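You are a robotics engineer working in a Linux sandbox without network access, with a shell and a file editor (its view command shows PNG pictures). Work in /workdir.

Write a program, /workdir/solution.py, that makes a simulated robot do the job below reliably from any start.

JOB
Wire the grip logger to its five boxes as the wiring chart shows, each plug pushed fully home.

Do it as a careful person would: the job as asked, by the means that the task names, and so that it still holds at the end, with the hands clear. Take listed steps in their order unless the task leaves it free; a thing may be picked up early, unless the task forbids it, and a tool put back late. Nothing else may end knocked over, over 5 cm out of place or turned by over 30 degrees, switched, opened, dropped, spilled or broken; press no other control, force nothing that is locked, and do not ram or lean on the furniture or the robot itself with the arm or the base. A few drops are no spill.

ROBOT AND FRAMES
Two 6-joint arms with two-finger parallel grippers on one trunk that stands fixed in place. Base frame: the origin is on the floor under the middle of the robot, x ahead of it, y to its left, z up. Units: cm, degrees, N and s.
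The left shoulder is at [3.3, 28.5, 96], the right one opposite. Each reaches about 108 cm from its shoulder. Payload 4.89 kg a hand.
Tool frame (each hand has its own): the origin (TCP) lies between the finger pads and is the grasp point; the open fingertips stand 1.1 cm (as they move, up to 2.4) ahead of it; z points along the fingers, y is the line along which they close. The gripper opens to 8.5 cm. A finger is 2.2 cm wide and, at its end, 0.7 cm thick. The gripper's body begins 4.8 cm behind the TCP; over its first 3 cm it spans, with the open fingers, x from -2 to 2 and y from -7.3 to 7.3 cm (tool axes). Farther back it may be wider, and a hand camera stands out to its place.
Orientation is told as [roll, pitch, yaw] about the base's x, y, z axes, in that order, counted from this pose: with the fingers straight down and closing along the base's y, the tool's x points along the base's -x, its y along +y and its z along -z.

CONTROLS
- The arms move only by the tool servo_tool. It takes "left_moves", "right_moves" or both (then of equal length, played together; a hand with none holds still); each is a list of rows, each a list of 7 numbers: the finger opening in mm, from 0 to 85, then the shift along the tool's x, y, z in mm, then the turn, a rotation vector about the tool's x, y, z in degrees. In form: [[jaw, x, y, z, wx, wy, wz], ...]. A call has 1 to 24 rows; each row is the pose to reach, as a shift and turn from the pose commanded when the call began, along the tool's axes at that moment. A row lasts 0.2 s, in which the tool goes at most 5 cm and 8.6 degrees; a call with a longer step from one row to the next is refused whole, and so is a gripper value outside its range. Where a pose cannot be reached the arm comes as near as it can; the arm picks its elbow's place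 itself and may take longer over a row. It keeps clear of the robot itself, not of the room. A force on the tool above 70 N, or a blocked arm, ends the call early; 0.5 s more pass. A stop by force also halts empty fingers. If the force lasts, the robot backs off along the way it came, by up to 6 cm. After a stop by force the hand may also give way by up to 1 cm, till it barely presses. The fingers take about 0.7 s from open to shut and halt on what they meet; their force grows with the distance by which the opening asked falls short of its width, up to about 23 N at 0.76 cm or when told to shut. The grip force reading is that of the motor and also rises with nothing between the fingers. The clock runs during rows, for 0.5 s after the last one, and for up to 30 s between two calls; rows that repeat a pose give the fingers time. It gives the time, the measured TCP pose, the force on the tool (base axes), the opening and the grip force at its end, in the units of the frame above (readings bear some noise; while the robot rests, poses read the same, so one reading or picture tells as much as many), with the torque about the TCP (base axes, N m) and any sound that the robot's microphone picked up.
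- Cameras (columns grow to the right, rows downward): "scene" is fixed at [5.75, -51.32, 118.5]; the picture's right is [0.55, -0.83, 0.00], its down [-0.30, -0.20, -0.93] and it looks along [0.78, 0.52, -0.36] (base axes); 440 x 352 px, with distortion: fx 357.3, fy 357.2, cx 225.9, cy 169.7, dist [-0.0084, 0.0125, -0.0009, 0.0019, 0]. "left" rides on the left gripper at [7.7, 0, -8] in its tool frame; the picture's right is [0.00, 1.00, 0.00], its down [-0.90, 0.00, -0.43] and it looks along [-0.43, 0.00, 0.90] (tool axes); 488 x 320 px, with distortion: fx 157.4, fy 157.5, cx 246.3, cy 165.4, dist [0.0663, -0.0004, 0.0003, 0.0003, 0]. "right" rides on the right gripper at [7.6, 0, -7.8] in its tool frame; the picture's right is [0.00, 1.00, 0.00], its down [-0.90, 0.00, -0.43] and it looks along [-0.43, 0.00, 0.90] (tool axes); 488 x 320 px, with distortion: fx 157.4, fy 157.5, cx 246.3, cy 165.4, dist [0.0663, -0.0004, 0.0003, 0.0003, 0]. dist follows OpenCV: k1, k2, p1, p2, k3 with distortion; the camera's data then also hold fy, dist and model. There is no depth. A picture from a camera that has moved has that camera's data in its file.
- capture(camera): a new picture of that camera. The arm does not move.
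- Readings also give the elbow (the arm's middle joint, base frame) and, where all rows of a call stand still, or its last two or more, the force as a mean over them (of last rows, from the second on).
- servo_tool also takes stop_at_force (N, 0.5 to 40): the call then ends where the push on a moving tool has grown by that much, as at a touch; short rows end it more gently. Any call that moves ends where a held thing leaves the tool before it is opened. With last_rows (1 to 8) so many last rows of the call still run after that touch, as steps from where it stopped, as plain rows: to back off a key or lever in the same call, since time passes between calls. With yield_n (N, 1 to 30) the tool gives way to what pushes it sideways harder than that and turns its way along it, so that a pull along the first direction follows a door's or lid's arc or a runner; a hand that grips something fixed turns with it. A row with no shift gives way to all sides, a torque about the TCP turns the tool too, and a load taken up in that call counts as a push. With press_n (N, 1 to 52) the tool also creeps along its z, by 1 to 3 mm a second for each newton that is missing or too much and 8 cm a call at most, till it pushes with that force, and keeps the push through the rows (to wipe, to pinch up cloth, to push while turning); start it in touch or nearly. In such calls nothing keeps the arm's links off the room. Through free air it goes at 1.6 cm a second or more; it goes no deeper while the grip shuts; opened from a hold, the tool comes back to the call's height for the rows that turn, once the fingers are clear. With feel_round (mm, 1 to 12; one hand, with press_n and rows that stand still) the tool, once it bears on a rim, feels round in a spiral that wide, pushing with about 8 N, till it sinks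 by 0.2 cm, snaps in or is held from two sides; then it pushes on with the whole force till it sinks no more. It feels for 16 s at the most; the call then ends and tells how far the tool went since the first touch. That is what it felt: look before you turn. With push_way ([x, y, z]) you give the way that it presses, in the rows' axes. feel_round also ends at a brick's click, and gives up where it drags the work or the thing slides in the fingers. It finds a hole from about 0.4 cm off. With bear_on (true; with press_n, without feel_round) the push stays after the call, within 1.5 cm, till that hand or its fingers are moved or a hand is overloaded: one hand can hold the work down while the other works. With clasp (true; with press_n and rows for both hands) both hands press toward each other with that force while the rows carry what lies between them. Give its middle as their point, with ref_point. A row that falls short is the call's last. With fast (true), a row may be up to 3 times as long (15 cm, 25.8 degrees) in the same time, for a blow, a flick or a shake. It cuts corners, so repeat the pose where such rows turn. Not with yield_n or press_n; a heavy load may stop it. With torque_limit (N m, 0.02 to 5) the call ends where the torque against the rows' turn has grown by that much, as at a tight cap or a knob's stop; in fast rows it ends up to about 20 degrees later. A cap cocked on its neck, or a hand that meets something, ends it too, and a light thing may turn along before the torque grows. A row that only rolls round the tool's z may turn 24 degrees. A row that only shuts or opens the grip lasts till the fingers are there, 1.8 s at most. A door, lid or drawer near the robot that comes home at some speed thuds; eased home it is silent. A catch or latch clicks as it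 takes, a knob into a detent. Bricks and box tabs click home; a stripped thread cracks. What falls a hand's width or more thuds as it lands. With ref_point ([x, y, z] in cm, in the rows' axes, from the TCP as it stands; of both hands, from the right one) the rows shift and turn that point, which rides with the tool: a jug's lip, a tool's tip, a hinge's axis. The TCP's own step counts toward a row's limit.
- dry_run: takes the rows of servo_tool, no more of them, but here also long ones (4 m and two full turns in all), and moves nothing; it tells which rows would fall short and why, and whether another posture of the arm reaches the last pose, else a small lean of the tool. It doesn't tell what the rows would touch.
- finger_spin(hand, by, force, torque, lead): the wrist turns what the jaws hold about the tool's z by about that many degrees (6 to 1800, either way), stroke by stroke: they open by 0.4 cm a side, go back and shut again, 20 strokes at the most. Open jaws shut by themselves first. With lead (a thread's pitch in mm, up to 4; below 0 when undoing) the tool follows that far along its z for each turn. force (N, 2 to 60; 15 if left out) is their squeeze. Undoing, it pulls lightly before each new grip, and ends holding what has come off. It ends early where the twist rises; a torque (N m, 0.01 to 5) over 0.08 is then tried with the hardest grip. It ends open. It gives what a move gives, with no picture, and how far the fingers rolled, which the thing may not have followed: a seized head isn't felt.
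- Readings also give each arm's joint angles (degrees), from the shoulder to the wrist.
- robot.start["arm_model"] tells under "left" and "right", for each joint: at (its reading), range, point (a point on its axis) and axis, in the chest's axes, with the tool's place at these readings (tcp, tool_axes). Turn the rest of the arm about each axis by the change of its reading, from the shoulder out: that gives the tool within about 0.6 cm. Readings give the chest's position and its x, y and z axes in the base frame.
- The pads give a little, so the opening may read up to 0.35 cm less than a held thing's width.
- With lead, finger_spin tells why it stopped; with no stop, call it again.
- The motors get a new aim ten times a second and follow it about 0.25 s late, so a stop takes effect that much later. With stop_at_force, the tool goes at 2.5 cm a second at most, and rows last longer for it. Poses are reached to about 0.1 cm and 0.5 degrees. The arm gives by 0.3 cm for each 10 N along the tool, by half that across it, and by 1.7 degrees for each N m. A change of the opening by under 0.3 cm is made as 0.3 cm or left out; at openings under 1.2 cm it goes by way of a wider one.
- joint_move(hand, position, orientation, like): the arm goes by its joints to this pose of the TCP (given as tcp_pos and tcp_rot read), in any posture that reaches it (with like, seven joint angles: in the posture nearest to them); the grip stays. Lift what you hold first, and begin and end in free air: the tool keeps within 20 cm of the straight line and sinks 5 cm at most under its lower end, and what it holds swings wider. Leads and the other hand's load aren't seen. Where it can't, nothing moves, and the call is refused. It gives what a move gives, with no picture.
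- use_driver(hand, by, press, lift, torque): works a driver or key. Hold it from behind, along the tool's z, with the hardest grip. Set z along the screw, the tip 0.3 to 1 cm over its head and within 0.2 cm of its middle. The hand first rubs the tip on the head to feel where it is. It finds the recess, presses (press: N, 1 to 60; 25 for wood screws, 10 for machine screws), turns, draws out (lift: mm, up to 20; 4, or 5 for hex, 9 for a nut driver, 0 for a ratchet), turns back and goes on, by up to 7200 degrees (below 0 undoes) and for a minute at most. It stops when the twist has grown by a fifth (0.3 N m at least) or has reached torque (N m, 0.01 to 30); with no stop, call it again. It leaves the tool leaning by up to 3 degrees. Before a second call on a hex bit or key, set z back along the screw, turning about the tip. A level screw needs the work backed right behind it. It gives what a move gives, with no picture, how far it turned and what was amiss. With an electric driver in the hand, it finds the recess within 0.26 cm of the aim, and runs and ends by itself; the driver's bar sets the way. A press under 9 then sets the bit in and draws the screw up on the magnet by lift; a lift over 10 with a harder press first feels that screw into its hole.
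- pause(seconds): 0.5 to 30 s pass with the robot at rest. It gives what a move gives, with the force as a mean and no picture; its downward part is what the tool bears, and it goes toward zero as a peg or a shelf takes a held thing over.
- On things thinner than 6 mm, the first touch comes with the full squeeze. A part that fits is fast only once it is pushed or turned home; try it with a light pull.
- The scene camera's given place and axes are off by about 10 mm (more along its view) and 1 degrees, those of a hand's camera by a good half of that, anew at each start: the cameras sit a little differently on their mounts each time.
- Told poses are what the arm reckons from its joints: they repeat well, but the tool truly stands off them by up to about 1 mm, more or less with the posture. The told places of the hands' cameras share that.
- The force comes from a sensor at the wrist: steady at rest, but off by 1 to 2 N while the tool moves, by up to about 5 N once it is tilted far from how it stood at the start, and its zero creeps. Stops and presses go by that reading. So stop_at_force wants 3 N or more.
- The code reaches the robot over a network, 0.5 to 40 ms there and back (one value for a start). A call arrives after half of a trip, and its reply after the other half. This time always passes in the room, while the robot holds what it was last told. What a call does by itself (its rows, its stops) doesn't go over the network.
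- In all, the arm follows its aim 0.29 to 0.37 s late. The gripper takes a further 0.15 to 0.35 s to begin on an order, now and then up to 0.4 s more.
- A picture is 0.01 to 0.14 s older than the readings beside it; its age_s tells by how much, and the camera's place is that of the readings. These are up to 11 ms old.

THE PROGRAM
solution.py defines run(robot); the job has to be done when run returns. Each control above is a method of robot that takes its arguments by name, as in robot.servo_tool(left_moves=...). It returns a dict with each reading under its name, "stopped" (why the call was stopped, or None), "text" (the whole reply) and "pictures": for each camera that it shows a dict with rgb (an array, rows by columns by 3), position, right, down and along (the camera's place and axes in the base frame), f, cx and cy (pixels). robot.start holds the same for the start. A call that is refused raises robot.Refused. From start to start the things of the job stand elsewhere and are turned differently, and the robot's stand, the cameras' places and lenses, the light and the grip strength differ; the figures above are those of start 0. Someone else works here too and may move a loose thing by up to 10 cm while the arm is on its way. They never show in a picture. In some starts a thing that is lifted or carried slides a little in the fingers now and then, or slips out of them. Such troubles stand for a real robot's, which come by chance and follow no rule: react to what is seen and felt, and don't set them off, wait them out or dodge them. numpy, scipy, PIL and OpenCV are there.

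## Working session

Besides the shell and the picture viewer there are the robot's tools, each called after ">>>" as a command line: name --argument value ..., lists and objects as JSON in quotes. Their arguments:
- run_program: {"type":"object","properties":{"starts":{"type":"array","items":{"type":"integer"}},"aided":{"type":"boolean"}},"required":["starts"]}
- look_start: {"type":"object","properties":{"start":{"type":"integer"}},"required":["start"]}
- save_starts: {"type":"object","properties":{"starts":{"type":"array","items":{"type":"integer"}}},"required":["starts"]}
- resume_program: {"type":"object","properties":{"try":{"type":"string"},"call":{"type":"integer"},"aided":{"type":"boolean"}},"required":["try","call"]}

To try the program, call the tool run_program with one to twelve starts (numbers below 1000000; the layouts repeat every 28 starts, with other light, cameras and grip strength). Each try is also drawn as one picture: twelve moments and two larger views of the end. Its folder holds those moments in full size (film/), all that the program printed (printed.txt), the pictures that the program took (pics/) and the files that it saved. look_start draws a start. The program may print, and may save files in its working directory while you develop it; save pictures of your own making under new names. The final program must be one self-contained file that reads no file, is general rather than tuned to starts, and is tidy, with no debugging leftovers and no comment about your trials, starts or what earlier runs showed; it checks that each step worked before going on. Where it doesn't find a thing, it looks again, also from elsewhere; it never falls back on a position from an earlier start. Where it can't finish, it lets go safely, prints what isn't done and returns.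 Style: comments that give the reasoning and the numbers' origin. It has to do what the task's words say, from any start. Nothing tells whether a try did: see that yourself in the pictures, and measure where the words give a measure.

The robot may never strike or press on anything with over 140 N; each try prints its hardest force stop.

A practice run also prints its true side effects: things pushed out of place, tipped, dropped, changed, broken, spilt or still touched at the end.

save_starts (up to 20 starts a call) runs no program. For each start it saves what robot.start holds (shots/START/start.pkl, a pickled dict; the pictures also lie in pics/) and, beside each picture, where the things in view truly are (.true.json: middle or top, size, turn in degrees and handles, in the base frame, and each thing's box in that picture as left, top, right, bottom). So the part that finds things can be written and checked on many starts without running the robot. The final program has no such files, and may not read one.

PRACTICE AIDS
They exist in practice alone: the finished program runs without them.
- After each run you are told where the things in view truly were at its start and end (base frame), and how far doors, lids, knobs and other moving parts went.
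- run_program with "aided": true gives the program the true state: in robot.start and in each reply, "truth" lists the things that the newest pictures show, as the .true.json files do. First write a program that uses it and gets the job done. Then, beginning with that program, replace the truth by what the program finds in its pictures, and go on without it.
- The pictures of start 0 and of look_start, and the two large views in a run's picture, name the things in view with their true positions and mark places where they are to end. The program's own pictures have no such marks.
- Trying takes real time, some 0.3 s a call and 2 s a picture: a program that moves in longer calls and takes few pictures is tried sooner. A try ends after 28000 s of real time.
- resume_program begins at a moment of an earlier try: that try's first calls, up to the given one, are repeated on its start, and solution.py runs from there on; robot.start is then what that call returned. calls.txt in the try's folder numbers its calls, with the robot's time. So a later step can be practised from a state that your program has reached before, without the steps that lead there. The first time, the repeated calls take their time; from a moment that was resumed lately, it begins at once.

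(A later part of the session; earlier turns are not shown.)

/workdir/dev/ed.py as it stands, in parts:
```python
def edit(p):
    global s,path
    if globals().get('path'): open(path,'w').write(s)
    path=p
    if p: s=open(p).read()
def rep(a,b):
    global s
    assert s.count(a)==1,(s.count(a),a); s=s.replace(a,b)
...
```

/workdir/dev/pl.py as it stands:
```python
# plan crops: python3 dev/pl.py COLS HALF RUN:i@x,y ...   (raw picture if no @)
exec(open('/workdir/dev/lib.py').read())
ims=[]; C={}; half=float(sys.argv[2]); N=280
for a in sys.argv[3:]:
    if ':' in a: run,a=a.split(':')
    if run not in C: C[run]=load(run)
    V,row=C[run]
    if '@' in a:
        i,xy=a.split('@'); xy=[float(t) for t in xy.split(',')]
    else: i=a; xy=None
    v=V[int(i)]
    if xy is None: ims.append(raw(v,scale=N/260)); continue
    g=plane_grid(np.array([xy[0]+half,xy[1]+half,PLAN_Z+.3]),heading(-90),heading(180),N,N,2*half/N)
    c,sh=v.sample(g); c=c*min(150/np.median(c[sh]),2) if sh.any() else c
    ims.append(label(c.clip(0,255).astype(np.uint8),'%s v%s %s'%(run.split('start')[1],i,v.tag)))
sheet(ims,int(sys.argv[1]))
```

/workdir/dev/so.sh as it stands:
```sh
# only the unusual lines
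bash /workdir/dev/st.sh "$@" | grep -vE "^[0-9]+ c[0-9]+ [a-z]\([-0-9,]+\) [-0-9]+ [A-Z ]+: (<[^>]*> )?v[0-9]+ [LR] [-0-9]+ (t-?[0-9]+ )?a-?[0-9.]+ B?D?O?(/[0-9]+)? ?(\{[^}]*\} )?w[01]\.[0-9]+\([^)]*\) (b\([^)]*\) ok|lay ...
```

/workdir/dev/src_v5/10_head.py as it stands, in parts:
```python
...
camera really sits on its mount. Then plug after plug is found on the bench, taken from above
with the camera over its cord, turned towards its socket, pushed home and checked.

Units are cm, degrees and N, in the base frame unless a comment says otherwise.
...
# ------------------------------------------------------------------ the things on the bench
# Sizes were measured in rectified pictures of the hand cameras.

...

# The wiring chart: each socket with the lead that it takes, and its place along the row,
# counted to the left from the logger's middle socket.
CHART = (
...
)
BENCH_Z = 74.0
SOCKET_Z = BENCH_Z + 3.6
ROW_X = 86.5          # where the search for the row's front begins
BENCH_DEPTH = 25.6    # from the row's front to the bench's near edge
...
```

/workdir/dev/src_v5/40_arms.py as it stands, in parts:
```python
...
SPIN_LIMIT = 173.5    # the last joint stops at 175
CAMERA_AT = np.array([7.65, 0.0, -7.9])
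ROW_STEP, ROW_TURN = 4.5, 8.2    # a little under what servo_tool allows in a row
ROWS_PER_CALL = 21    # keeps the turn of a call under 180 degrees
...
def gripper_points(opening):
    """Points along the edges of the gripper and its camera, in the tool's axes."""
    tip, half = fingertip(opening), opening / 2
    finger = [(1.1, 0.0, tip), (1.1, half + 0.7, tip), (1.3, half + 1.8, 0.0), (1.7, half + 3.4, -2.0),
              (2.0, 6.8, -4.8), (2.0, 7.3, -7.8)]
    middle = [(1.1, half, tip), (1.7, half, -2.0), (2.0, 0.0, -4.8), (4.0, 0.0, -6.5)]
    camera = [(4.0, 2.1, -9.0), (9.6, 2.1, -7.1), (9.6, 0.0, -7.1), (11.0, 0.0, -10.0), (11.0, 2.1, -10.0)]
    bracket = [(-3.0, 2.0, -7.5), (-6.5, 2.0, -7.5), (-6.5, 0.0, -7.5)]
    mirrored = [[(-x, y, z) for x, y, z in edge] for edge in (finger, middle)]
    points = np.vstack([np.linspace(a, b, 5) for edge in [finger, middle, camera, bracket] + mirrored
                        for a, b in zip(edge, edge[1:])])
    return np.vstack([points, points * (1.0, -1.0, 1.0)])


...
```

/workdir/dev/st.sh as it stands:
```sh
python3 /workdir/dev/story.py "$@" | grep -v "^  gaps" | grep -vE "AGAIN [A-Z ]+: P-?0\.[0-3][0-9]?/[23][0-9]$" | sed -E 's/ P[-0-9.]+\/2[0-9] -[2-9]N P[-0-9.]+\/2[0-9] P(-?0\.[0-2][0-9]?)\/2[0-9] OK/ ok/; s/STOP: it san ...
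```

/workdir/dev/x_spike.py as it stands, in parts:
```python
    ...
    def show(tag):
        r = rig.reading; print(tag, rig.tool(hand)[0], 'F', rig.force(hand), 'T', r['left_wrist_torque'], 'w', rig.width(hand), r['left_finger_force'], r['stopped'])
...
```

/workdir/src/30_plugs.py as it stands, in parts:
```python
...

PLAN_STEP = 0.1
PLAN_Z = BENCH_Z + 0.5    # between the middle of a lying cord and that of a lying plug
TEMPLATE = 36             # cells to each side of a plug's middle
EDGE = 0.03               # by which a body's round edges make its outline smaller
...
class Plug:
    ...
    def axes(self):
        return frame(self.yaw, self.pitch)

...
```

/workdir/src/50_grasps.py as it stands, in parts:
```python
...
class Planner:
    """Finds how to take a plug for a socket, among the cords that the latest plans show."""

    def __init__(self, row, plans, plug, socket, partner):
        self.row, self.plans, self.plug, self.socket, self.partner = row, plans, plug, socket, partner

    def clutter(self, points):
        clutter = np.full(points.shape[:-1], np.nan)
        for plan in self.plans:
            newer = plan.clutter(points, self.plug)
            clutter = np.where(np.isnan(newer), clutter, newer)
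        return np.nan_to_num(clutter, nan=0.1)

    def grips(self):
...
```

>>> run_program --starts '[93,85,86,88,96,97,98,99,100,101,102,103]' --aided true

```text
start 93: the program ran to its end; ended at 995 s after 568 calls; force stops 0; side effects: none; picture: runs/022_start93/film.png
truly, at the start (base frame, cm): black lead middle [81.6, 17.9, 74.2]; black plug middle [73.9, 12.6, 74.6], turned 73.0 degrees; black plug middle [77.3, 23.5, 74.6], turned 73.0 degrees; red lead middle [77.7, 36.6, 74.8]; red plug middle [76.3, 30.1, 74.7], turned 95.0 degrees; red plug middle [75.2, 42.6, 74.7], turned -153.0 degrees; yellow lead middle [83.2, 0.7, 74.4]; yellow plug middle [78.4, -3.9, 74.7], turned 85.0 degrees; yellow plug middle [79.3, 7.5, 74.7], turned 85.0 degrees; white lead middle [82.8, -31.8, 74.7]; white plug middle [82.5, -37.1, 74.6], turned 121.0 degrees; white plug middle [76.7, -27.3, 74.5], turned 121.0 degrees; green lead middle [80.1, -15.2, 74.2]; green plug middle [73.7, -22.5, 74.6], turned 103.0 degrees; green plug middle [71.1, -11.4, 74.6], turned 103.0 degrees
truly, at the end (base frame, cm): black lead middle [77.0, 23.0, 75.9]; black plug middle [85.0, 11.7, 77.6], turned -88.0 degrees; black plug middle [85.1, 34.5, 77.6], turned -91.0 degrees; red lead middle [78.5, 18.4, 75.9]; red plug middle [85.9, 7.4, 77.6], turned -90.0 degrees; red plug middle [85.9, 22.4, 77.6], turned -90.0 degrees; yellow lead middle [77.2, -6.7, 75.4]; yellow plug middle [85.9, -15.5, 77.6], turned -90.0 degrees; yellow plug middle [85.9, 2.9, 77.6], turned -89.0 degrees; white lead middle [80.4, -16.6, 78.2]; white plug middle [85.0, -25.6, 77.6], turned -90.0 degrees; white plug middle [85.0, -1.4, 77.6], turned -90.0 degrees; green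 lead middle [79.8, -21.4, 76.7]; green plug middle [85.2, -35.6, 77.6], turned -90.0 degrees; green plug middle [85.2, -5.9, 77.6], turned -90.0 degrees
All ten plugs are home.

start 85: the program ran to its end; ended at 1010 s after 597 calls; force stops 0; side effects: none; picture: runs/022_start85/film.png
truly, at the start (base frame, cm): black lead middle [82.7, 7.4, 74.4]; black plug middle [80.6, -0.3, 74.6], turned 94.0 degrees; black plug middle [79.9, 11.1, 74.6], turned 94.0 degrees; red lead middle [78.3, 25.3, 74.3]; red plug middle [69.1, 18.9, 74.7], turned 94.0 degrees; red plug middle [68.3, 30.3, 74.7], turned 94.0 degrees; yellow lead middle [77.7, -8.7, 74.3]; yellow plug middle [68.4, -14.6, 74.7], turned 91.0 degrees; yellow plug middle [68.3, -3.2, 74.7], turned 91.0 degrees; white lead middle [81.9, -47.5, 74.4]; white plug middle [74.8, -56.5, 74.5], turned 86.0 degrees; white plug middle [75.0, -45.1, 74.6], turned 86.0 degrees; green lead middle [76.9, -32.8, 74.3]; green plug middle [67.0, -38.4, 74.6], turned 54.0 degrees; green plug middle [73.7, -29.5, 74.7], turned 57.0 degrees
truly, at the end (base frame, cm): black lead middle [77.1, 13.9, 75.7]; black plug middle [85.1, 1.7, 77.6], turned -88.0 degrees; black plug middle [85.1, 24.4, 77.6], turned -88.0 degrees; red lead middle [75.3, 4.9, 75.5]; red plug middle [85.9, -2.6, 77.6], turned -90.0 degrees; red plug middle [85.9, 12.5, 77.6], turned -90.0 degrees; yellow lead middle [76.1, -16.5, 75.4]; yellow plug middle [85.9, -25.5, 77.6], turned -90.0 degrees; yellow plug middle [85.9, -7.0, 77.6], turned -90.0 degrees; white lead middle [75.8, -23.9, 75.4]; white plug middle [85.0, -35.5, 77.6], turned -90.0 degrees; white plug middle [85.0, -11.4, 77.6], turned -90.0 degrees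; green lead middle [77.6, -30.7, 76.3]; green plug middle [85.2, -15.8, 77.6], turned 90.0 degrees; green plug middle [85.2, -45.5, 77.6], turned -90.0 degrees
All ten plugs are home.

start 86: the program ran to its end; ended at 923 s after 545 calls; force stops 0; side effects: none; picture: runs/022_start86/film.png
truly, at the start (base frame, cm): black lead middle [82.2, 7.2, 74.2]; black plug middle [78.4, 3.1, 74.6], turned 94.0 degrees; black plug middle [77.6, 14.5, 74.6], turned 94.0 degrees; red lead middle [81.4, 36.0, 74.3]; red plug middle [75.6, 26.5, 74.7], turned 118.0 degrees; red plug middle [70.3, 36.6, 74.7], turned 118.0 degrees; yellow lead middle [80.1, -9.8, 74.3]; yellow plug middle [70.1, -14.4, 74.7], turned 84.0 degrees; yellow plug middle [71.4, -3.1, 74.7], turned 84.0 degrees; white lead middle [82.1, -43.6, 74.2]; white plug middle [78.9, -49.9, 74.5], turned 107.0 degrees; white plug middle [75.6, -38.9, 74.5], turned 107.0 degrees; green lead middle [80.9, -25.6, 74.2]; green plug middle [74.1, -30.4, 74.6], turned 66.0 degrees; green plug middle [78.7, -20.0, 74.6], turned 66.0 degrees
truly, at the end (base frame, cm): black lead middle [76.3, 13.2, 75.6]; black plug middle [85.1, 1.7, 77.6], turned -89.0 degrees; black plug middle [85.1, 24.5, 77.6], turned -90.0 degrees; red lead middle [75.3, 4.7, 75.5]; red plug middle [85.9, -2.7, 77.6], turned -89.0 degrees; red plug middle [85.9, 12.4, 77.6], turned -90.0 degrees; yellow lead middle [76.3, -16.5, 75.3]; yellow plug middle [85.9, -25.5, 77.6], turned -91.0 degrees; yellow plug middle [85.9, -7.1, 77.6], turned -90.0 degrees; white lead middle [76.2, -23.4, 75.3]; white plug middle [85.0, -35.5, 77.6], turned -90.0 degrees; white plug middle [85.0, -11.4, 77.6], turned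 -90.0 degrees; green lead middle [79.5, -30.6, 76.4]; green plug middle [85.2, -45.5, 77.6], turned -90.0 degrees; green plug middle [85.2, -15.9, 77.6], turned -90.0 degrees
All ten plugs are home.

start 88: the program ran to its end; ended at 884 s after 525 calls; force stops 0; side effects: none; picture: runs/022_start88/film.png
truly, at the start (base frame, cm): black lead middle [76.5, -0.4, 74.2]; black plug middle [67.7, -5.0, 74.6], turned 83.0 degrees; black plug middle [69.2, 6.4, 74.6], turned 83.0 degrees; red lead middle [81.0, 24.1, 74.3]; red plug middle [70.6, 22.1, 74.7], turned 54.0 degrees; red plug middle [77.4, 31.3, 74.7], turned 54.0 degrees; yellow lead middle [82.6, -9.8, 74.3]; yellow plug middle [75.2, -13.0, 74.7], turned 88.0 degrees; yellow plug middle [77.8, -0.5, 74.7], turned 81.0 degrees; white lead middle [78.5, -51.6, 74.2]; white plug middle [68.9, -53.6, 74.5], turned 66.0 degrees; white plug middle [73.5, -43.2, 74.5], turned 66.0 degrees; green lead middle [79.3, -23.4, 74.2]; green plug middle [71.7, -29.4, 74.6], turned 92.0 degrees; green plug middle [71.2, -18.0, 74.6], turned 92.0 degrees
truly, at the end (base frame, cm): black lead middle [76.4, 13.1, 75.3]; black plug middle [85.1, 1.7, 77.6], turned -90.0 degrees; black plug middle [85.1, 24.4, 77.6], turned -87.0 degrees; red lead middle [76.6, 5.6, 75.8]; red plug middle [85.9, -2.7, 77.6], turned -89.0 degrees; red plug middle [85.9, 12.4, 77.6], turned -89.0 degrees; yellow lead middle [76.4, -16.9, 75.9]; yellow plug middle [85.9, -25.5, 77.6], turned -90.0 degrees; yellow plug middle [85.9, -7.0, 77.6], turned -90.0 degrees; white lead middle [75.9, -23.4, 75.9]; white plug middle [85.0, -35.5, 77.6], turned -90.0 degrees; white plug middle [85.0, -11.4, 77.6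], turned -89.0 degrees; green lead middle [77.0, -30.6, 75.2]; green plug middle [85.2, -45.5, 77.6], turned -90.0 degrees; green plug middle [85.2, -15.8, 77.6], turned -90.0 degrees
All ten plugs are home.

start 96: the program ran to its end; ended at 874 s after 524 calls; force stops 0; side effects: none; picture: runs/022_start96/film.png
truly, at the start (base frame, cm): black lead middle [80.3, 6.6, 74.2]; black plug middle [71.1, 3.1, 74.6], turned 76.0 degrees; black plug middle [73.9, 14.1, 74.6], turned 76.0 degrees; red lead middle [81.7, 25.7, 74.3]; red plug middle [73.2, 20.9, 74.7], turned 97.0 degrees; red plug middle [71.7, 32.2, 74.7], turned 97.0 degrees; yellow lead middle [77.6, -11.9, 74.3]; yellow plug middle [66.7, -13.8, 74.7], turned 68.0 degrees; yellow plug middle [71.0, -3.2, 74.7], turned 68.0 degrees; white lead middle [82.4, -43.7, 74.3]; white plug middle [81.3, -48.8, 74.5], turned 110.0 degrees; white plug middle [77.4, -38.1, 74.5], turned 110.0 degrees; green lead middle [77.5, -28.8, 74.3]; green plug middle [66.7, -31.5, 74.6], turned 53.0 degrees; green plug middle [75.0, -20.3, 74.6], turned 42.0 degrees
truly, at the end (base frame, cm): black lead middle [76.8, 13.3, 75.8]; black plug middle [85.1, 1.7, 77.6], turned -88.0 degrees; black plug middle [85.1, 24.5, 77.6], turned -90.0 degrees; red lead middle [75.7, 4.4, 75.5]; red plug middle [85.9, -2.6, 77.6], turned -89.0 degrees; red plug middle [85.9, 12.5, 77.6], turned -89.0 degrees; yellow lead middle [76.5, -16.5, 75.3]; yellow plug middle [85.9, -25.5, 77.6], turned -90.0 degrees; yellow plug middle [85.9, -7.0, 77.6], turned -90.0 degrees; white lead middle [77.8, -24.8, 75.6]; white plug middle [85.0, -35.5, 77.6], turned -90.0 degrees; white plug middle [85.0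, -11.4, 77.6], turned -89.0 degrees; green lead middle [80.0, -30.0, 76.3]; green plug middle [85.3, -45.5, 77.6], turned -90.0 degrees; green plug middle [85.3, -15.8, 77.6], turned -90.0 degrees
All ten plugs are home.

start 97: the program ran to its end; ended at 941 s after 526 calls; force stops 0; side effects: none; picture: runs/022_start97/film.png
truly, at the start (base frame, cm): black lead middle [77.4, 7.5, 74.5]; black plug middle [70.8, -3.4, 74.6], turned 84.0 degrees; black plug middle [72.0, 7.9, 74.7], turned 84.0 degrees; red lead middle [83.1, 30.0, 74.3]; red plug middle [75.4, 28.0, 74.7], turned 80.0 degrees; red plug middle [77.4, 39.3, 74.7], turned 80.0 degrees; yellow lead middle [82.2, 1.8, 76.0]; yellow plug middle [81.6, -8.0, 74.7], turned 107.0 degrees; yellow plug middle [78.3, 2.9, 74.7], turned 107.0 degrees; white lead middle [78.5, -44.7, 74.2]; white plug middle [69.4, -48.3, 74.5], turned 76.0 degrees; white plug middle [72.2, -37.3, 74.5], turned 76.0 degrees; green lead middle [77.3, -27.7, 74.2]; green plug middle [68.7, -32.2, 74.6], turned 81.0 degrees; green plug middle [70.5, -20.9, 74.6], turned 81.0 degrees
truly, at the end (base frame, cm): black lead middle [76.4, 17.8, 76.2]; black plug middle [85.0, 6.7, 77.5], turned -88.0 degrees; black plug middle [85.1, 29.5, 77.6], turned -90.0 degrees; red lead middle [75.3, 9.7, 76.1]; red plug middle [85.9, 2.4, 77.6], turned -90.0 degrees; red plug middle [85.9, 17.4, 77.6], turned -90.0 degrees; yellow lead middle [81.3, -4.3, 77.3]; yellow plug middle [85.9, -20.5, 77.6], turned -90.0 degrees; yellow plug middle [85.9, -2.1, 77.6], turned -90.0 degrees; white lead middle [77.9, -18.3, 76.2]; white plug middle [85.0, -30.5, 77.6], turned -90.0 degrees; white plug middle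 [85.0, -6.4, 77.6], turned -90.0 degrees; green lead middle [77.3, -25.6, 75.2]; green plug middle [85.2, -40.5, 77.6], turned -91.0 degrees; green plug middle [85.2, -10.8, 77.5], turned -90.0 degrees
All ten plugs are home.

start 98: the program ran to its end; ended at 939 s after 551 calls; force stops 0; side effects: none; picture: runs/022_start98/film.png
truly, at the start (base frame, cm): black lead middle [77.6, 10.7, 74.2]; black plug middle [67.8, 9.3, 74.6], turned 63.0 degrees; black plug middle [73.0, 19.4, 74.6], turned 63.0 degrees; red lead middle [81.4, 32.7, 74.3]; red plug middle [71.4, 27.8, 74.7], turned 86.0 degrees; red plug middle [72.2, 39.1, 74.7], turned 86.0 degrees; yellow lead middle [80.3, -2.6, 74.3]; yellow plug middle [73.7, -11.3, 74.7], turned 111.0 degrees; yellow plug middle [69.5, -0.7, 74.7], turned 111.0 degrees; white lead middle [82.4, -38.5, 74.3]; white plug middle [81.2, -46.3, 74.5], turned 91.0 degrees; white plug middle [81.0, -34.9, 74.5], turned 91.0 degrees; green lead middle [77.9, -22.0, 74.2]; green plug middle [70.7, -28.5, 74.6], turned 96.0 degrees; green plug middle [69.5, -17.2, 74.6], turned 96.0 degrees
truly, at the end (base frame, cm): black lead middle [76.6, 18.2, 75.4]; black plug middle [85.1, 6.7, 77.6], turned -88.0 degrees; black plug middle [85.1, 29.5, 77.6], turned -90.0 degrees; red lead middle [75.4, 9.7, 75.4]; red plug middle [85.9, 2.3, 77.6], turned -89.0 degrees; red plug middle [85.9, 17.4, 77.6], turned -90.0 degrees; yellow lead middle [76.4, -11.5, 75.4]; yellow plug middle [85.9, -20.5, 77.6], turned -90.0 degrees; yellow plug middle [85.9, -2.0, 77.6], turned -90.0 degrees; white lead middle [78.7, -21.7, 76.2]; white plug middle [85.0, -30.5, 77.6], turned -90.0 degrees; white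 plug middle [85.0, -6.6, 77.6], turned -85.0 degrees; green lead middle [79.5, -24.3, 75.2]; green plug middle [85.2, -40.5, 77.6], turned -90.0 degrees; green plug middle [85.2, -10.8, 77.6], turned -90.0 degrees
All ten plugs are home.

start 99: the program ran to its end; ended at 1149 s after 664 calls; force stops 0; side effects: none; picture: runs/022_start99/film.png
truly, at the start (base frame, cm): black lead middle [76.8, 22.4, 74.2]; black plug middle [68.5, 16.9, 74.6], turned 89.0 degrees; black plug middle [68.8, 28.3, 74.6], turned 89.0 degrees; red lead middle [81.3, 36.1, 74.3]; red plug middle [71.1, 35.2, 74.7], turned 58.0 degrees; red plug middle [77.2, 44.9, 74.7], turned 58.0 degrees; yellow lead middle [82.0, -0.1, 74.3]; yellow plug middle [73.2, -5.1, 74.7], turned 70.0 degrees; yellow plug middle [77.1, 5.6, 74.7], turned 70.0 degrees; white lead middle [82.7, -33.6, 75.3]; white plug middle [86.1, -42.9, 74.5], turned 113.0 degrees; white plug middle [81.2, -32.7, 74.8], turned 131.0 degrees; green lead middle [74.0, -17.7, 74.2]; green plug middle [65.5, -22.2, 74.6], turned 82.0 degrees; green plug middle [67.1, -10.9, 74.6], turned 82.0 degrees
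truly, at the end (base frame, cm): black lead middle [76.8, 23.1, 75.3]; black plug middle [85.1, 11.7, 77.6], turned -88.0 degrees; black plug middle [85.1, 34.5, 77.6], turned -90.0 degrees; red lead middle [75.4, 15.3, 75.6]; red plug middle [85.9, 7.3, 77.6], turned -89.0 degrees; red plug middle [85.9, 22.4, 77.6], turned -89.0 degrees; yellow lead middle [76.4, -6.9, 75.5]; yellow plug middle [85.9, -15.5, 77.6], turned -90.0 degrees; yellow plug middle [85.9, 3.0, 77.6], turned -90.0 degrees; white lead middle [76.4, -14.3, 77.0]; white plug middle [85.0, -25.5, 77.6], turned -90.0 degrees; white plug middle [85.0, -1.4, 77.6], turned -89.0 degrees; green lead middle [77.4, -19.9, 75.9]; green plug middle [85.2, -35.5, 77.6], turned -90.0 degrees; green plug middle [85.2, -5.8, 77.6], turned -90.0 degrees
All ten plugs are home.

start 100: the program ran to its end; ended at 986 s after 570 calls; force stops 0; side effects: none; picture: runs/022_start100/film.png
truly, at the start (base frame, cm): black lead middle [74.5, 23.0, 74.2]; black plug middle [66.8, 16.7, 74.6], turned 94.0 degrees; black plug middle [65.9, 28.0, 74.6], turned 94.0 degrees; red lead middle [83.7, 39.0, 74.5]; red plug middle [77.1, 36.2, 74.8], turned 105.0 degrees; red plug middle [75.6, 47.4, 74.7], turned 108.0 degrees; yellow lead middle [82.9, 5.1, 74.3]; yellow plug middle [78.4, -2.5, 74.7], turned 92.0 degrees; yellow plug middle [78.0, 8.9, 74.7], turned 92.0 degrees; white lead middle [75.6, -23.2, 74.3]; white plug middle [72.7, -32.6, 74.5], turned 128.0 degrees; white plug middle [65.8, -23.6, 74.5], turned 128.0 degrees; green lead middle [76.1, -14.3, 74.3]; green plug middle [66.9, -17.1, 74.7], turned 71.0 degrees; green plug middle [70.3, -6.0, 74.6], turned 72.0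 degrees
truly, at the end (base frame, cm): black lead middle [77.7, 27.1, 75.7]; black plug middle [85.1, 16.7, 77.6], turned -87.0 degrees; black plug middle [85.1, 39.5, 77.6], turned -90.0 degrees; red lead middle [76.7, 22.2, 75.7]; red plug middle [85.9, 12.4, 77.6], turned -90.0 degrees; red plug middle [85.9, 27.5, 77.6], turned -90.0 degrees; yellow lead middle [80.6, -4.0, 76.0]; yellow plug middle [85.9, -10.5, 77.6], turned -91.0 degrees; yellow plug middle [85.9, 8.0, 77.6], turned -90.0 degrees; white lead middle [76.3, -9.1, 75.4]; white plug middle [85.0, -20.5, 77.6], turned -90.0 degrees; white plug middle [85.0, 3.6, 77.6], turned -89.0 degrees; green lead middle [78.0, -15.1, 75.7]; green plug middle [85.2, -30.5, 77.6], turned -90.0 degrees; green plug middle [85.3, -0.8, 77.6], turned -90.0 degrees
All ten plugs are home.

start 101: the program ran to its end; ended at 902 s after 532 calls; force stops 0; side effects: none; picture: runs/022_start101/film.png
truly, at the start (base frame, cm): black lead middle [82.2, 13.1, 74.2]; black plug middle [79.5, 8.5, 74.6], turned 108.0 degrees; black plug middle [75.9, 19.3, 74.6], turned 108.0 degrees; red lead middle [85.8, 41.6, 74.3]; red plug middle [78.4, 33.3, 74.7], turned 108.0 degrees; red plug middle [74.9, 44.2, 74.7], turned 108.0 degrees; yellow lead middle [79.7, -3.5, 74.3]; yellow plug middle [72.0, -11.3, 74.7], turned 104.0 degrees; yellow plug middle [69.3, -0.2, 74.7], turned 104.0 degrees; white lead middle [82.8, -40.8, 74.3]; white plug middle [82.6, -53.1, 74.5], turned 117.0 degrees; white plug middle [77.3, -43.0, 74.6], turned 118.0 degrees; green lead middle [76.8, -19.5, 74.2]; green plug middle [71.7, -27.7, 74.6], turned 112.0 degrees; green plug middle [67.5, -17.1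, 74.6], turned 112.0 degrees
truly, at the end (base frame, cm): black lead middle [77.4, 17.7, 75.7]; black plug middle [85.1, 6.8, 77.6], turned -91.0 degrees; black plug middle [85.1, 29.5, 77.6], turned -90.0 degrees; red lead middle [75.3, 9.9, 75.4]; red plug middle [85.9, 2.4, 77.6], turned -90.0 degrees; red plug middle [85.9, 17.4, 77.6], turned -89.0 degrees; yellow lead middle [76.3, -11.6, 75.3]; yellow plug middle [85.9, -20.6, 77.6], turned -90.0 degrees; yellow plug middle [85.9, -2.1, 77.6], turned -89.0 degrees; white lead middle [75.7, -19.1, 75.5]; white plug middle [85.0, -30.5, 77.6], turned -90.0 degrees; white plug middle [85.0, -6.4, 77.6], turned -89.0 degrees; green lead middle [77.0, -25.6, 75.3]; green plug middle [85.2, -40.6, 77.6], turned -90.0 degrees; green plug middle [85.2, -10.8, 77.6], turned -90.0 degrees
All ten plugs are home.

start 102: the program ran to its end; ended at 965 s after 565 calls; force stops 0; side effects: none; picture: runs/022_start102/film.png
truly, at the start (base frame, cm): black lead middle [77.5, 8.0, 74.2]; black plug middle [71.7, -0.1, 74.6], turned 109.0 degrees; black plug middle [67.9, 10.7, 74.6], turned 109.0 degrees; red lead middle [81.7, 23.3, 74.3]; red plug middle [72.6, 16.8, 74.7], turned 95.0 degrees; red plug middle [71.7, 28.2, 74.7], turned 95.0 degrees; yellow lead middle [82.6, -9.6, 74.6]; yellow plug middle [75.2, -13.1, 74.7], turned 67.0 degrees; yellow plug middle [79.6, -2.6, 74.7], turned 67.0 degrees; white lead middle [82.8, -43.8, 74.3]; white plug middle [82.9, -54.9, 74.5], turned 116.0 degrees; white plug middle [77.4, -44.4, 75.0], turned 113.0 degrees; green lead middle [78.1, -23.1, 74.2]; green plug middle [73.1, -31.4, 74.6], turned 113.0 degrees; green plug middle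 [68.6, -20.9, 74.6], turned 113.0 degrees
truly, at the end (base frame, cm): black lead middle [76.7, 13.3, 75.5]; black plug middle [85.1, 1.7, 77.6], turned -88.0 degrees; black plug middle [85.1, 24.5, 77.6], turned -91.0 degrees; red lead middle [75.4, 4.9, 75.4]; red plug middle [85.9, -2.6, 77.6], turned -90.0 degrees; red plug middle [85.9, 12.5, 77.6], turned -90.0 degrees; yellow lead middle [78.9, -12.8, 76.1]; yellow plug middle [85.9, -25.5, 77.6], turned -90.0 degrees; yellow plug middle [85.9, -7.0, 77.6], turned -90.0 degrees; white lead middle [75.6, -24.1, 75.6]; white plug middle [85.1, -35.5, 77.6], turned -90.0 degrees; white plug middle [85.0, -11.4, 77.6], turned -89.0 degrees; green lead middle [78.3, -30.5, 76.4]; green plug middle [85.2, -45.4, 77.6], turned -91.0 degrees; green plug middle [85.3, -15.8, 77.6], turned -90.0 degrees
All ten plugs are home.

start 103: the program ran to its end; ended at 1049 s after 609 calls; force stops 0; side effects: none; picture: runs/022_start103/film.png
truly, at the start (base frame, cm): black lead middle [78.2, 16.7, 74.2]; black plug middle [73.4, 8.0, 74.6], turned 116.0 degrees; black plug middle [68.4, 18.2, 74.6], turned 116.0 degrees; red lead middle [82.8, 28.9, 75.6]; red plug middle [81.7, 23.1, 74.7], turned 80.0 degrees; red plug middle [78.9, 34.5, 74.9], turned 104.0 degrees; yellow lead middle [80.0, -8.1, 74.3]; yellow plug middle [69.0, -9.1, 74.7], turned 64.0 degrees; yellow plug middle [74.1, 1.1, 74.7], turned 64.0 degrees; white lead middle [74.8, -36.2, 74.2]; white plug middle [67.2, -42.5, 74.5], turned 94.0 degrees; white plug middle [66.4, -31.1, 74.5], turned 94.0 degrees; green lead middle [82.7, -21.1, 74.5]; green plug middle [82.6, -28.0, 74.6], turned 106.0 degrees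; green plug middle [79.5, -17.1, 74.6], turned 106.0 degrees
truly, at the end (base frame, cm): black lead middle [80.4, 16.9, 78.1]; black plug middle [85.1, 6.8, 77.6], turned -90.0 degrees; black plug middle [85.0, 29.4, 77.6], turned -87.0 degrees; red lead middle [78.2, 10.5, 76.4]; red plug middle [85.9, 2.4, 77.6], turned -90.0 degrees; red plug middle [85.9, 17.5, 77.6], turned -90.0 degrees; yellow lead middle [76.7, -11.6, 75.3]; yellow plug middle [85.9, -20.5, 77.6], turned -90.0 degrees; yellow plug middle [85.9, -2.0, 77.6], turned -89.0 degrees; white lead middle [75.4, -18.6, 75.4]; white plug middle [85.0, -30.5, 77.6], turned -91.0 degrees; white plug middle [85.0, -6.4, 77.6], turned -91.0 degrees; green lead middle [80.3, -29.2, 76.7]; green plug middle [85.2, -40.5, 77.7], turned -90.0 degrees; green plug middle [85.2, -10.8, 77.6], turned -91.0 degrees
All ten plugs are home.
```

```bash
cd /workdir; bash dev/so.sh 022_start93 022_start85 022_start86 022_start88 022_start96 022_start97 022_start98 022_start99 022_start100 022_start101 022_start102 022_start103 | cut -c1-200; bash dev/st.sh 022_start85 | head -8
```

```text
== 022_start93
106 c56 g(70,-12) 135 NET: v22 R 136 a-0.6 D w1.48(0.9) b(0.8) P-0.03/24 -2N FEEL v26 ok
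947 c535 w(86,-26) 0 AGAIN CAMERA: P0.03/22 P0.07/22
  SHORTS 0.16 0.14 0.11 0.09 0.07 0.08 0.12 0.08 0.07 0.02
== 022_start85
47 c23 g(74,-30) 146 NET: <n3 m0.87 p4 l0.0 t3 dz0.0 y0> LOOPED
58 c29 g(74,-30) 10.0 DRAW: v16 R -15 a-3.0 B {2^+8 14^+3 22^ 4^+8 9+8} w0.25 lay(74,-43,-15) Fstop
284 c148 y(69,-21) -140 RIGHT F: v47 R -143 a-0.4 D w1.48(0.5) b(0.6) P-0.15/22 -1N FEEL v51 ok
523 c281 w(73,-49) -131 CAMERA: v72 R -129 a-0.6 D w1.69(0.7) b(0.8) P-0.26/25 -4N P-0.26/25 P-0.31/23 OK
  SHORTS 0.12 0.05 0.02 0.03 0.09 0.09 0.09 0.09 0.05 0.02
== 022_start86
  SHORTS 0.21 0.17 0.15 0.15 0.20 0.22 0.19 0.17 0.15 0.13
== 022_start88
  SHORTS 0.18 0.09 0.09 0.10 0.07 0.08 0.07 0.11 0.07 0.04
== 022_start96
46 c23 g(67,-31) 144 NETWORK: v16 R -37 a-0.6 B w1.52(-0.4 y-180 p0) lay(67,-37,40) Fstop
193 c108 y(68,-14) 158 RIGHT F: v34 R -22 a-0.4 B w1.48(-0.3 y179 p0) lay(70,-20,40) Fstop
  SHORTS 0.16 0.13 0.09 0.12 0.13 0.11 0.07 0.12 0.07 0.11
== 022_start97
274 c145 y(78,-5) 103 CH B: <n2 m0.84 p0 l0.0 t0 dz0.1 y0> v39 R 105 a-0.4 D {7^ 1 2 16^ 13+4 6} w1.52(0.8 y-0 p10) b(0.8 y0 p10) P2.93/22 -0N FEEL v43 P2.93/22 -1N BLOCKED v44 lay(72,0,90)
813 c436 b(86,7) 0 AGAIN POWER: left left left left P-0.04/22 left
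868 c474 w(86,-6) 0 AGAIN VIDEO: left P0.1/22
  SHORTS 0.12 0.09 -0.04 0.12 0.11 0.10 0.09 0.09 0.08 0.06
== 022_start98
334 c185 w(75,-20) 162 VIDEO: <n3 m0.83 p-4 l0.0 t0 dz-0.2 y2> v46 R 159 t2 a-0.6 D {2^ 2^ 2^ 9^ 36} w1.84(0.7)
369 c201 w(76,-20) 162 VIDEO: <n3 m0.82 p-2 l0.1 t0 dz-0.1 y1> v51 R 159 t4 a-0.6 D {14^ 8^ 4^ 18^ 34} w1.88(0.8)
403 c217 w(76,-20) 162 VIDEO: <n3 m0.82 p0 l0.0 S t0 dz0.1 y1> v56 R 159 a1.3 {32^ 19^ 11^ 25^+2 33+4} w1.88(-1.0)
880 c507 g(86,-11) 0 AGAIN NET: P0.04/26 left
  SHORTS 0.10 0.09 0.06 0.06 0.06 0.06 0.04 0.03 0.02 -0.04
== 022_start99
46 c23 g(66,-22) 173 NETWORK: v16 R -8 a-0.6 B w1.51(-0.5 y-180 p1) lay(67,-28,40) Fstop
296 c172 y(77,5) 108 CH B: v46 L 109 a-0.4 D w1.48(0.7) b(0.7) P-0.07/23 -1N FEEL v50 ok
373 c213 w(82,-33) -126 VIDEO: NOGRASP
373 c213 w(82,-33) 10.0 DRAW: v51 R -15 a-3.0 B {4^+22 56^ 58^ 14^+22 36+22} w0.31(3.3 y-109 p-5) lay(68,-26,-15)
444 c247 w(69,-15) 137 VIDEO: <n3 m0.83 p-4 l0.0 t0 dz-0.1 y1> v63 R 136 t2 a-0.6 D w1.85(0.6)
476 c263 w(77,-36) -146 CAMERA: v68 R -143 a-0.6 D w1.68(1.0) b(0.8) P0.84/24 -0N FEEL v72 ok
547 c305 w(69,-19) 167 VIDEO: v75 R 166 a-0.6 D {6^ 1 2 32^ 49} w1.71(0.8) b(0.8) P0.45/22 1N FEEL v79 P-0.58/19 1N BLOCKED v80 lay(68,-1,166) Fstop
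636 c345 y(86,-1) 6.0 DRAW: v75 R 30 a-3.0 {55 6^ 1 2 32^ 49} w0.28 lay(71,-1,30) Fstop SNAGGED v85
665 c361 w(66,-5) 113 VIDEO: <n3 m0.87 p-4 l0.0 t-4 dz-0.1 y1> v88 R 114 t2 a-0.6 D w1.71(0.6 y0 p-4) b(0.8) P0.75/24 0N FEEL v92 ok
  SHORTS 0.08 0.06 0.10 0.05 0.06 0.06 0.06 0.00 0.07 0.04
== 022_start100
243 c130 y(79,9) -173 CH B: LOOPED
253 c136 y(79,9) 10.0 DRAW: v40 R -60 a-3.0 B {2^ 3^ 7^ 4^ 17 17} w0.31 lay(68,-2,-60)
  SHORTS 0.22 0.14 0.13 0.18 0.14 0.16 0.14 0.13 0.14 0.07
== 022_start101
  SHORTS 0.14 0.09 0.09 0.08 0.08 0.06 0.04 0.06 0.07 0.06
== 022_start102
  SHORTS 0.08 0.05 0.02 0.00 0.31 0.09 0.06 0.05 0.03 -0.01
== 022_start103
736 c415 r(78,20) 144 LEFT F: <n3 m0.68 p-8 l0.0 t-10 dz-0.1 y0> v94 L 148 t-2 a2.9 {26^+6 43^ 44^ 10^+19 37+19 10} downF6.5 w0.64(-3.4 y1 p-9) lay(72,27,148)
818 c453 r(77,27) 157 LEFT F: <n3 m0.75 p-6 l0.0 t-8 dz-0.0 y-1> v106 L 157 t0 a-0.4 D {7^ 1 2 18^ 20+4 3} w1.48(0.5 y-0 p-7) b(0.7) P1.1/22 -1N FEEL v110 ok
  SHORTS 0.11 0.03 0.04 0.00 0.02 0.05 0.06 0.01 0.01 0.22
== 022_start85
47 c23 g(74,-30) 146 NET: <n3 m0.87 p4 l0.0 t3 dz0.0 y0> LOOPED
58 c29 g(74,-30) 10.0 DRAW: v16 R -15 a-3.0 B {2^+8 14^+3 22^ 4^+8 9+8} w0.25 lay(74,-43,-15) Fstop
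101 c44 g(73,-39) 164 NETWORK: <n3 m0.87 p-2 l0.0 t-1 dz-0.0 y0> v23 R -183 t4 a-0.6 D/12 {2^ 3^ 3^ 5^ 14} w1.48(0.7) b(0.8) ok
158 c77 g(66,-43) -119 NET: <n3 m0.91 p0 l0.0 t0 dz0.1 y-179> v29 R 62 a-0.6 B w1.48(-0.7) lay(67,-35,-40)
194 c96 g(67,-35) 169 NET: <n3 m0.89 p0 l0.0 t0 dz0.1 y-180> v35 R 168 a-0.6 D w1.48(0.9 y-180 p0) b(1.0 y-179 p0) ok
252 c129 y(69,-14) -180 RIGHT F: v41 R -1 a-0.4 B w1.51(-0.3 y-180 p0) lay(70,-20,40)
284 c148 y(69,-21) -140 RIGHT F: v47 R -143 a-0.4 D w1.48(0.5) b(0.6) P-0.15/22 -1N FEEL v51 ok
```

```bash
cd /workdir && export OMP_NUM_THREADS=1; grep -h " gap " runs/022_start*/dev.txt | cut -c1-160; python3 dev/pl.py 4 4 022_start85:23@73,-39 35@67,-35 34@67,-35 37 022_start102:$(grep -h " gap " runs/022_start102/dev.txt | head -1 | grep -oE "v[0-9]+" | tr -d v)@84,-7 022_start103:$(grep -h " gap " runs/022_start103/dev.txt | head -1 | grep -oE "v[0-9]+" | tr -d v)@84,-40.5 022_start98:46@75,-20 48
```

```text
  955 c558 gap CH B v108 m0.66 short 0.03 aside 0.08 true [-0.12  0.06 -0.02]
  956 c560 gap CH A v109 m0.62 short -0.10 aside -0.00 true [-0.11  0.06 -0.03]
  958 c562 gap VIDEO v110 m0.65 short -0.01 aside 0.17 true [-0.06  0.03 -0.02]
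  960 c564 gap POWER v111 m0.39 short 0.06 aside 0.17 true [-0.13  0.16 -0.03]
 1039 c602 gap NETWORK v121 m0.57 short 0.07 aside -0.00 true [-0.08  0.07 -0.09]
 1041 c604 gap CAMERA v122 m0.61 short 0.04 aside -0.09 true [-0.09  0.04  0.01]
 1043 c606 gap RIGHT FINGER v123 m0.63 short 0.05 aside -0.13 true [-0.16  0.    0.01]
 1044 c608 gap NET v124 m0.66 short 0.15 aside -0.09 true [-0.06  0.03 -0.03]
```

View /workdir/view/a.png

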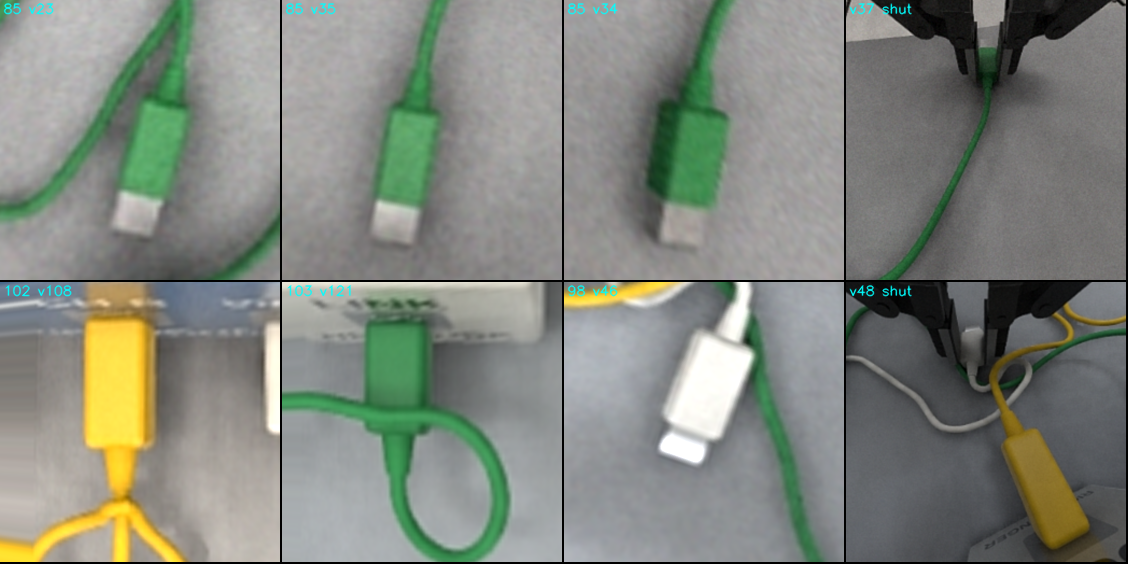

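```bash
cd /workdir && export OMP_NUM_THREADS=1; cp -r src dev/src_v6; cat > /tmp/e.py <<'E'
exec(open('/workdir/dev/ed.py').read())
edit('/workdir/src/10_head.py')
rep('''with the camera over its cord, turned towards its socket, pushed home and checked.
''','''with the camera over its cord, turned towards its socket, pushed home and tried with a light pull.
A plug that lies badly is first laid elsewhere, or drawn free by its cord. At the end each plug is
pressed once more, and one that stands out further than the others is taken out and put in anew.
''')
rep("# Sizes were measured in rectified pictures of the hand cameras.","# Sizes and spacings were measured in rectified pictures of the hand cameras.")
rep('''# The wiring chart: each socket with the lead that it takes, and its place along the row,
# counted to the left from the logger's middle socket.''','''# The wiring chart, as it is printed on the card behind the boxes: each socket with the lead that
# it takes. The number is its place along the row, to the left of the logger's middle socket.''')
rep('''BENCH_Z = 74.0
SOCKET_Z = BENCH_Z + 3.6
''','''BENCH_Z = 74.0        # the bench's top
SOCKET_Z = BENCH_Z + 3.6
''')
edit('/workdir/src/30_plugs.py')
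rep("PLAN_STEP = 0.1\n","PLAN_STEP = 0.1           # cm per cell, about a pixel as seen from 16 cm above\n")
rep("TEMPLATE = 36             # cells to each side of a plug's middle","TEMPLATE = 36             # cells to each side of a plug's middle, which take in its tail")
edit('/workdir/src/40_arms.py')
rep("CAMERA_AT = np.array([7.65, 0.0, -7.9])\n","CAMERA_AT = np.array([7.65, 0.0, -7.9])    # in the tool's axes, the mean of the two hands\n")
rep('''    """Points along the edges of the gripper and its camera, in the tool's axes."""''','''    """Points along the edges of the gripper and its camera, in the tool's axes.

    The fingers and the body follow the robot's description, the rest is as the cameras show it.
    """''')
edit('/workdir/src/50_grasps.py')
rep('''    """Finds how to take a plug for a socket, among the cords that the latest plans show."""''','''    """Finds how to take a plug for a socket, among the cords that the latest plans show.

    Choices are weighed by costs on one scale: 1 is a slight preference, and 7 is the trouble of
    laying the plug down and taking it again. Half a centimetre of cord between the fingers costs more.
    """''')
edit(None)
E
python3 /tmp/e.py; python3 dev/build.py final; cp solution.py dev/final_a.py; python3 dev/build.py dev; cp solution.py /tmp/sol_dev.py; sed -n 1,25p dev/mock.py; grep -n "solution\|chdir\|/tmp/mock" dev/mock.py; ls start0/pics
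```

```text
1695 lines
1814 lines
# kinematic stand-in: real pictures for the survey, true plug list afterwards
import sys, pickle, os, random
os.makedirs('/tmp/mock', exist_ok=True); os.chdir('/tmp/mock'); open('dev.txt', 'w').close()
exec(compile(open('/workdir/solution.py').read(), 'solution.py', 'exec'))
import json
s = int(sys.argv[1]); fail = float(sys.argv[2]) if len(sys.argv) > 2 else 0; random.seed(s)
T = {}
for c in ('scene', 'left', 'right'):
    for t in json.load(open(f'/workdir/shots/{s}/pics/000_{c}.true.json'))['things']:
        if 'plug' in t['name']: T[tuple(t['centre'])] = _true(t)
S = []; P = list(T.values()); y0 = (-2, -12, -7, 3)[s % 4]
class Mock:
    Refused = RuntimeError
    def __init__(m):
        m.start = pickle.load(open(f'/workdir/shots/{s}/start.pkl', 'rb')); m.r = {k: v for k, v in m.start.items()}; m.held = {}; m.lag = {}; m.stuck = {}
        m.R = {h: np.diag([-1., 1, -1]) for h in HANDS}
    def servo_tool(m, **kw):
        m.r = dict(m.r); m.r['stopped'] = None; m.r['text'] = ''
        for h in HANDS:
            rows = kw.get(h + '_moves')
            if not rows: continue
            assert 1 <= len(rows) <= 24, len(rows)
            a = np.vstack([np.zeros(7), rows]); assert (a[:, 0] >= 0).all() and (a[:, 0] <= 85).all()
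            assert np.linalg.norm(np.diff(a[:, 1:4], axis=0), axis=1).max() <= 50
            Q = Rotation.from_rotvec(a[:, 4:], degrees=True); d = np.degrees((Q[:-1].inv() * Q[1:]).magnitude()); assert d.max() <= 8.6, d
3:os.makedirs('/tmp/mock', exist_ok=True); os.chdir('/tmp/mock'); open('dev.txt', 'w').close()
4:exec(compile(open('/workdir/solution.py').read(), 'solution.py', 'exec'))
000_left.json
000_left.png
000_right.json
000_right.png
000_scene.json
000_scene.png
```

View /workdir/runs/022_start103/film.png

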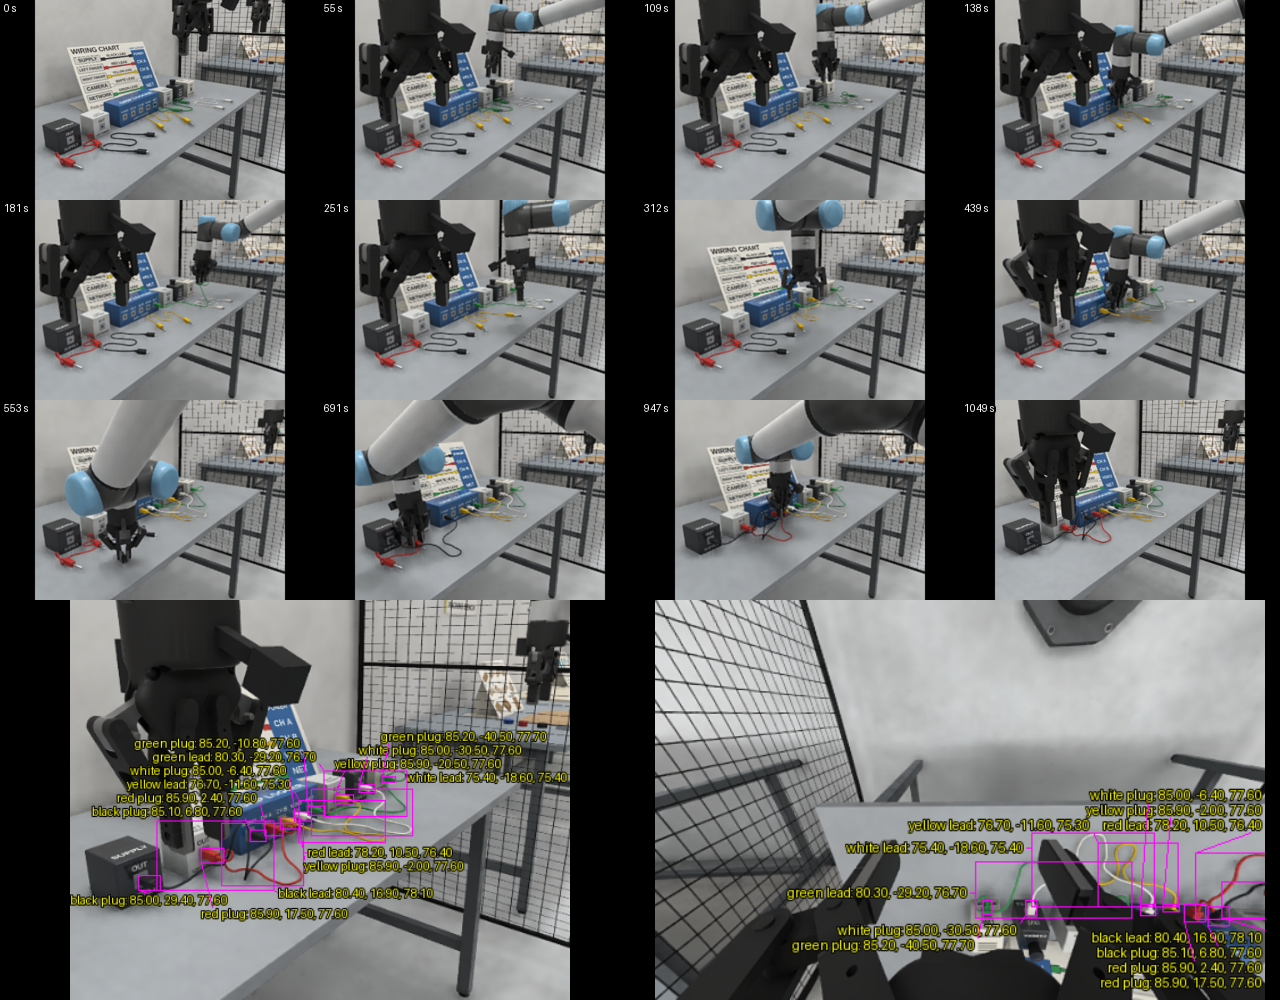

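```bash
cd /workdir && export OMP_NUM_THREADS=1 OPENBLAS_NUM_THREADS=1; sed -i 's/The fingers and the body follow the robot.s description, the rest is as the cameras show it\./The fingers and the body follow the robot'"'"'s description; the rest is estimated from pictures./' src/40_arms.py; grep -n "estimated" src/40_arms.py; python3 dev/build.py dev; cp solution.py /tmp/sol_dev.py; sed -i "s#'/tmp/mock'#os.environ.get('MD','/tmp/mock')#g; s#open('/workdir/solution.py')#open(os.environ.get('SOL','/workdir/solution.py'))#" dev/mock.py; cat > dev/fuzz.sh <<'E'
export OMP_NUM_THREADS=1 OPENBLAS_NUM_THREADS=1 SOL=/tmp/sol_dev.py MD=/tmp/mock$1
for s in ${@:3}; do echo "== $s"; timeout 1200 python3 /workdir/dev/mock.py $s $2 2>&1 | tail -12; done
E
(bash dev/fuzz.sh a 0.35 1 7 13 15 19 24 > /tmp/fa.txt &  bash dev/fuzz.sh b 0.5 2 8 14 20 26 > /tmp/fb.txt; wait); cat /tmp/fa.txt /tmp/fb.txt
```

```text
86:    The fingers and the body follow the robot's description; the rest is estimated from pictures.
1814 lines
Still running in the background as job /tmp/bash_jobs.1000/ac6134775c84 (pid 7982).
```

```bash
cat /tmp/fa.txt /tmp/fb.txt; ps aux | grep mock.py | grep -v grep | cut -c1-150
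```

```text
== 1
== 7
== 2
== 8
agent     8003  0.0  0.0   7696   388 ?        S    14:42   0:00 timeout 1200 python3 /workdir/dev/mock.py 8 0.5
agent     8017  0.0  0.0   7696   392 ?        S    14:45   0:00 timeout 1200 python3 /workdir/dev/mock.py 7 0.35
```

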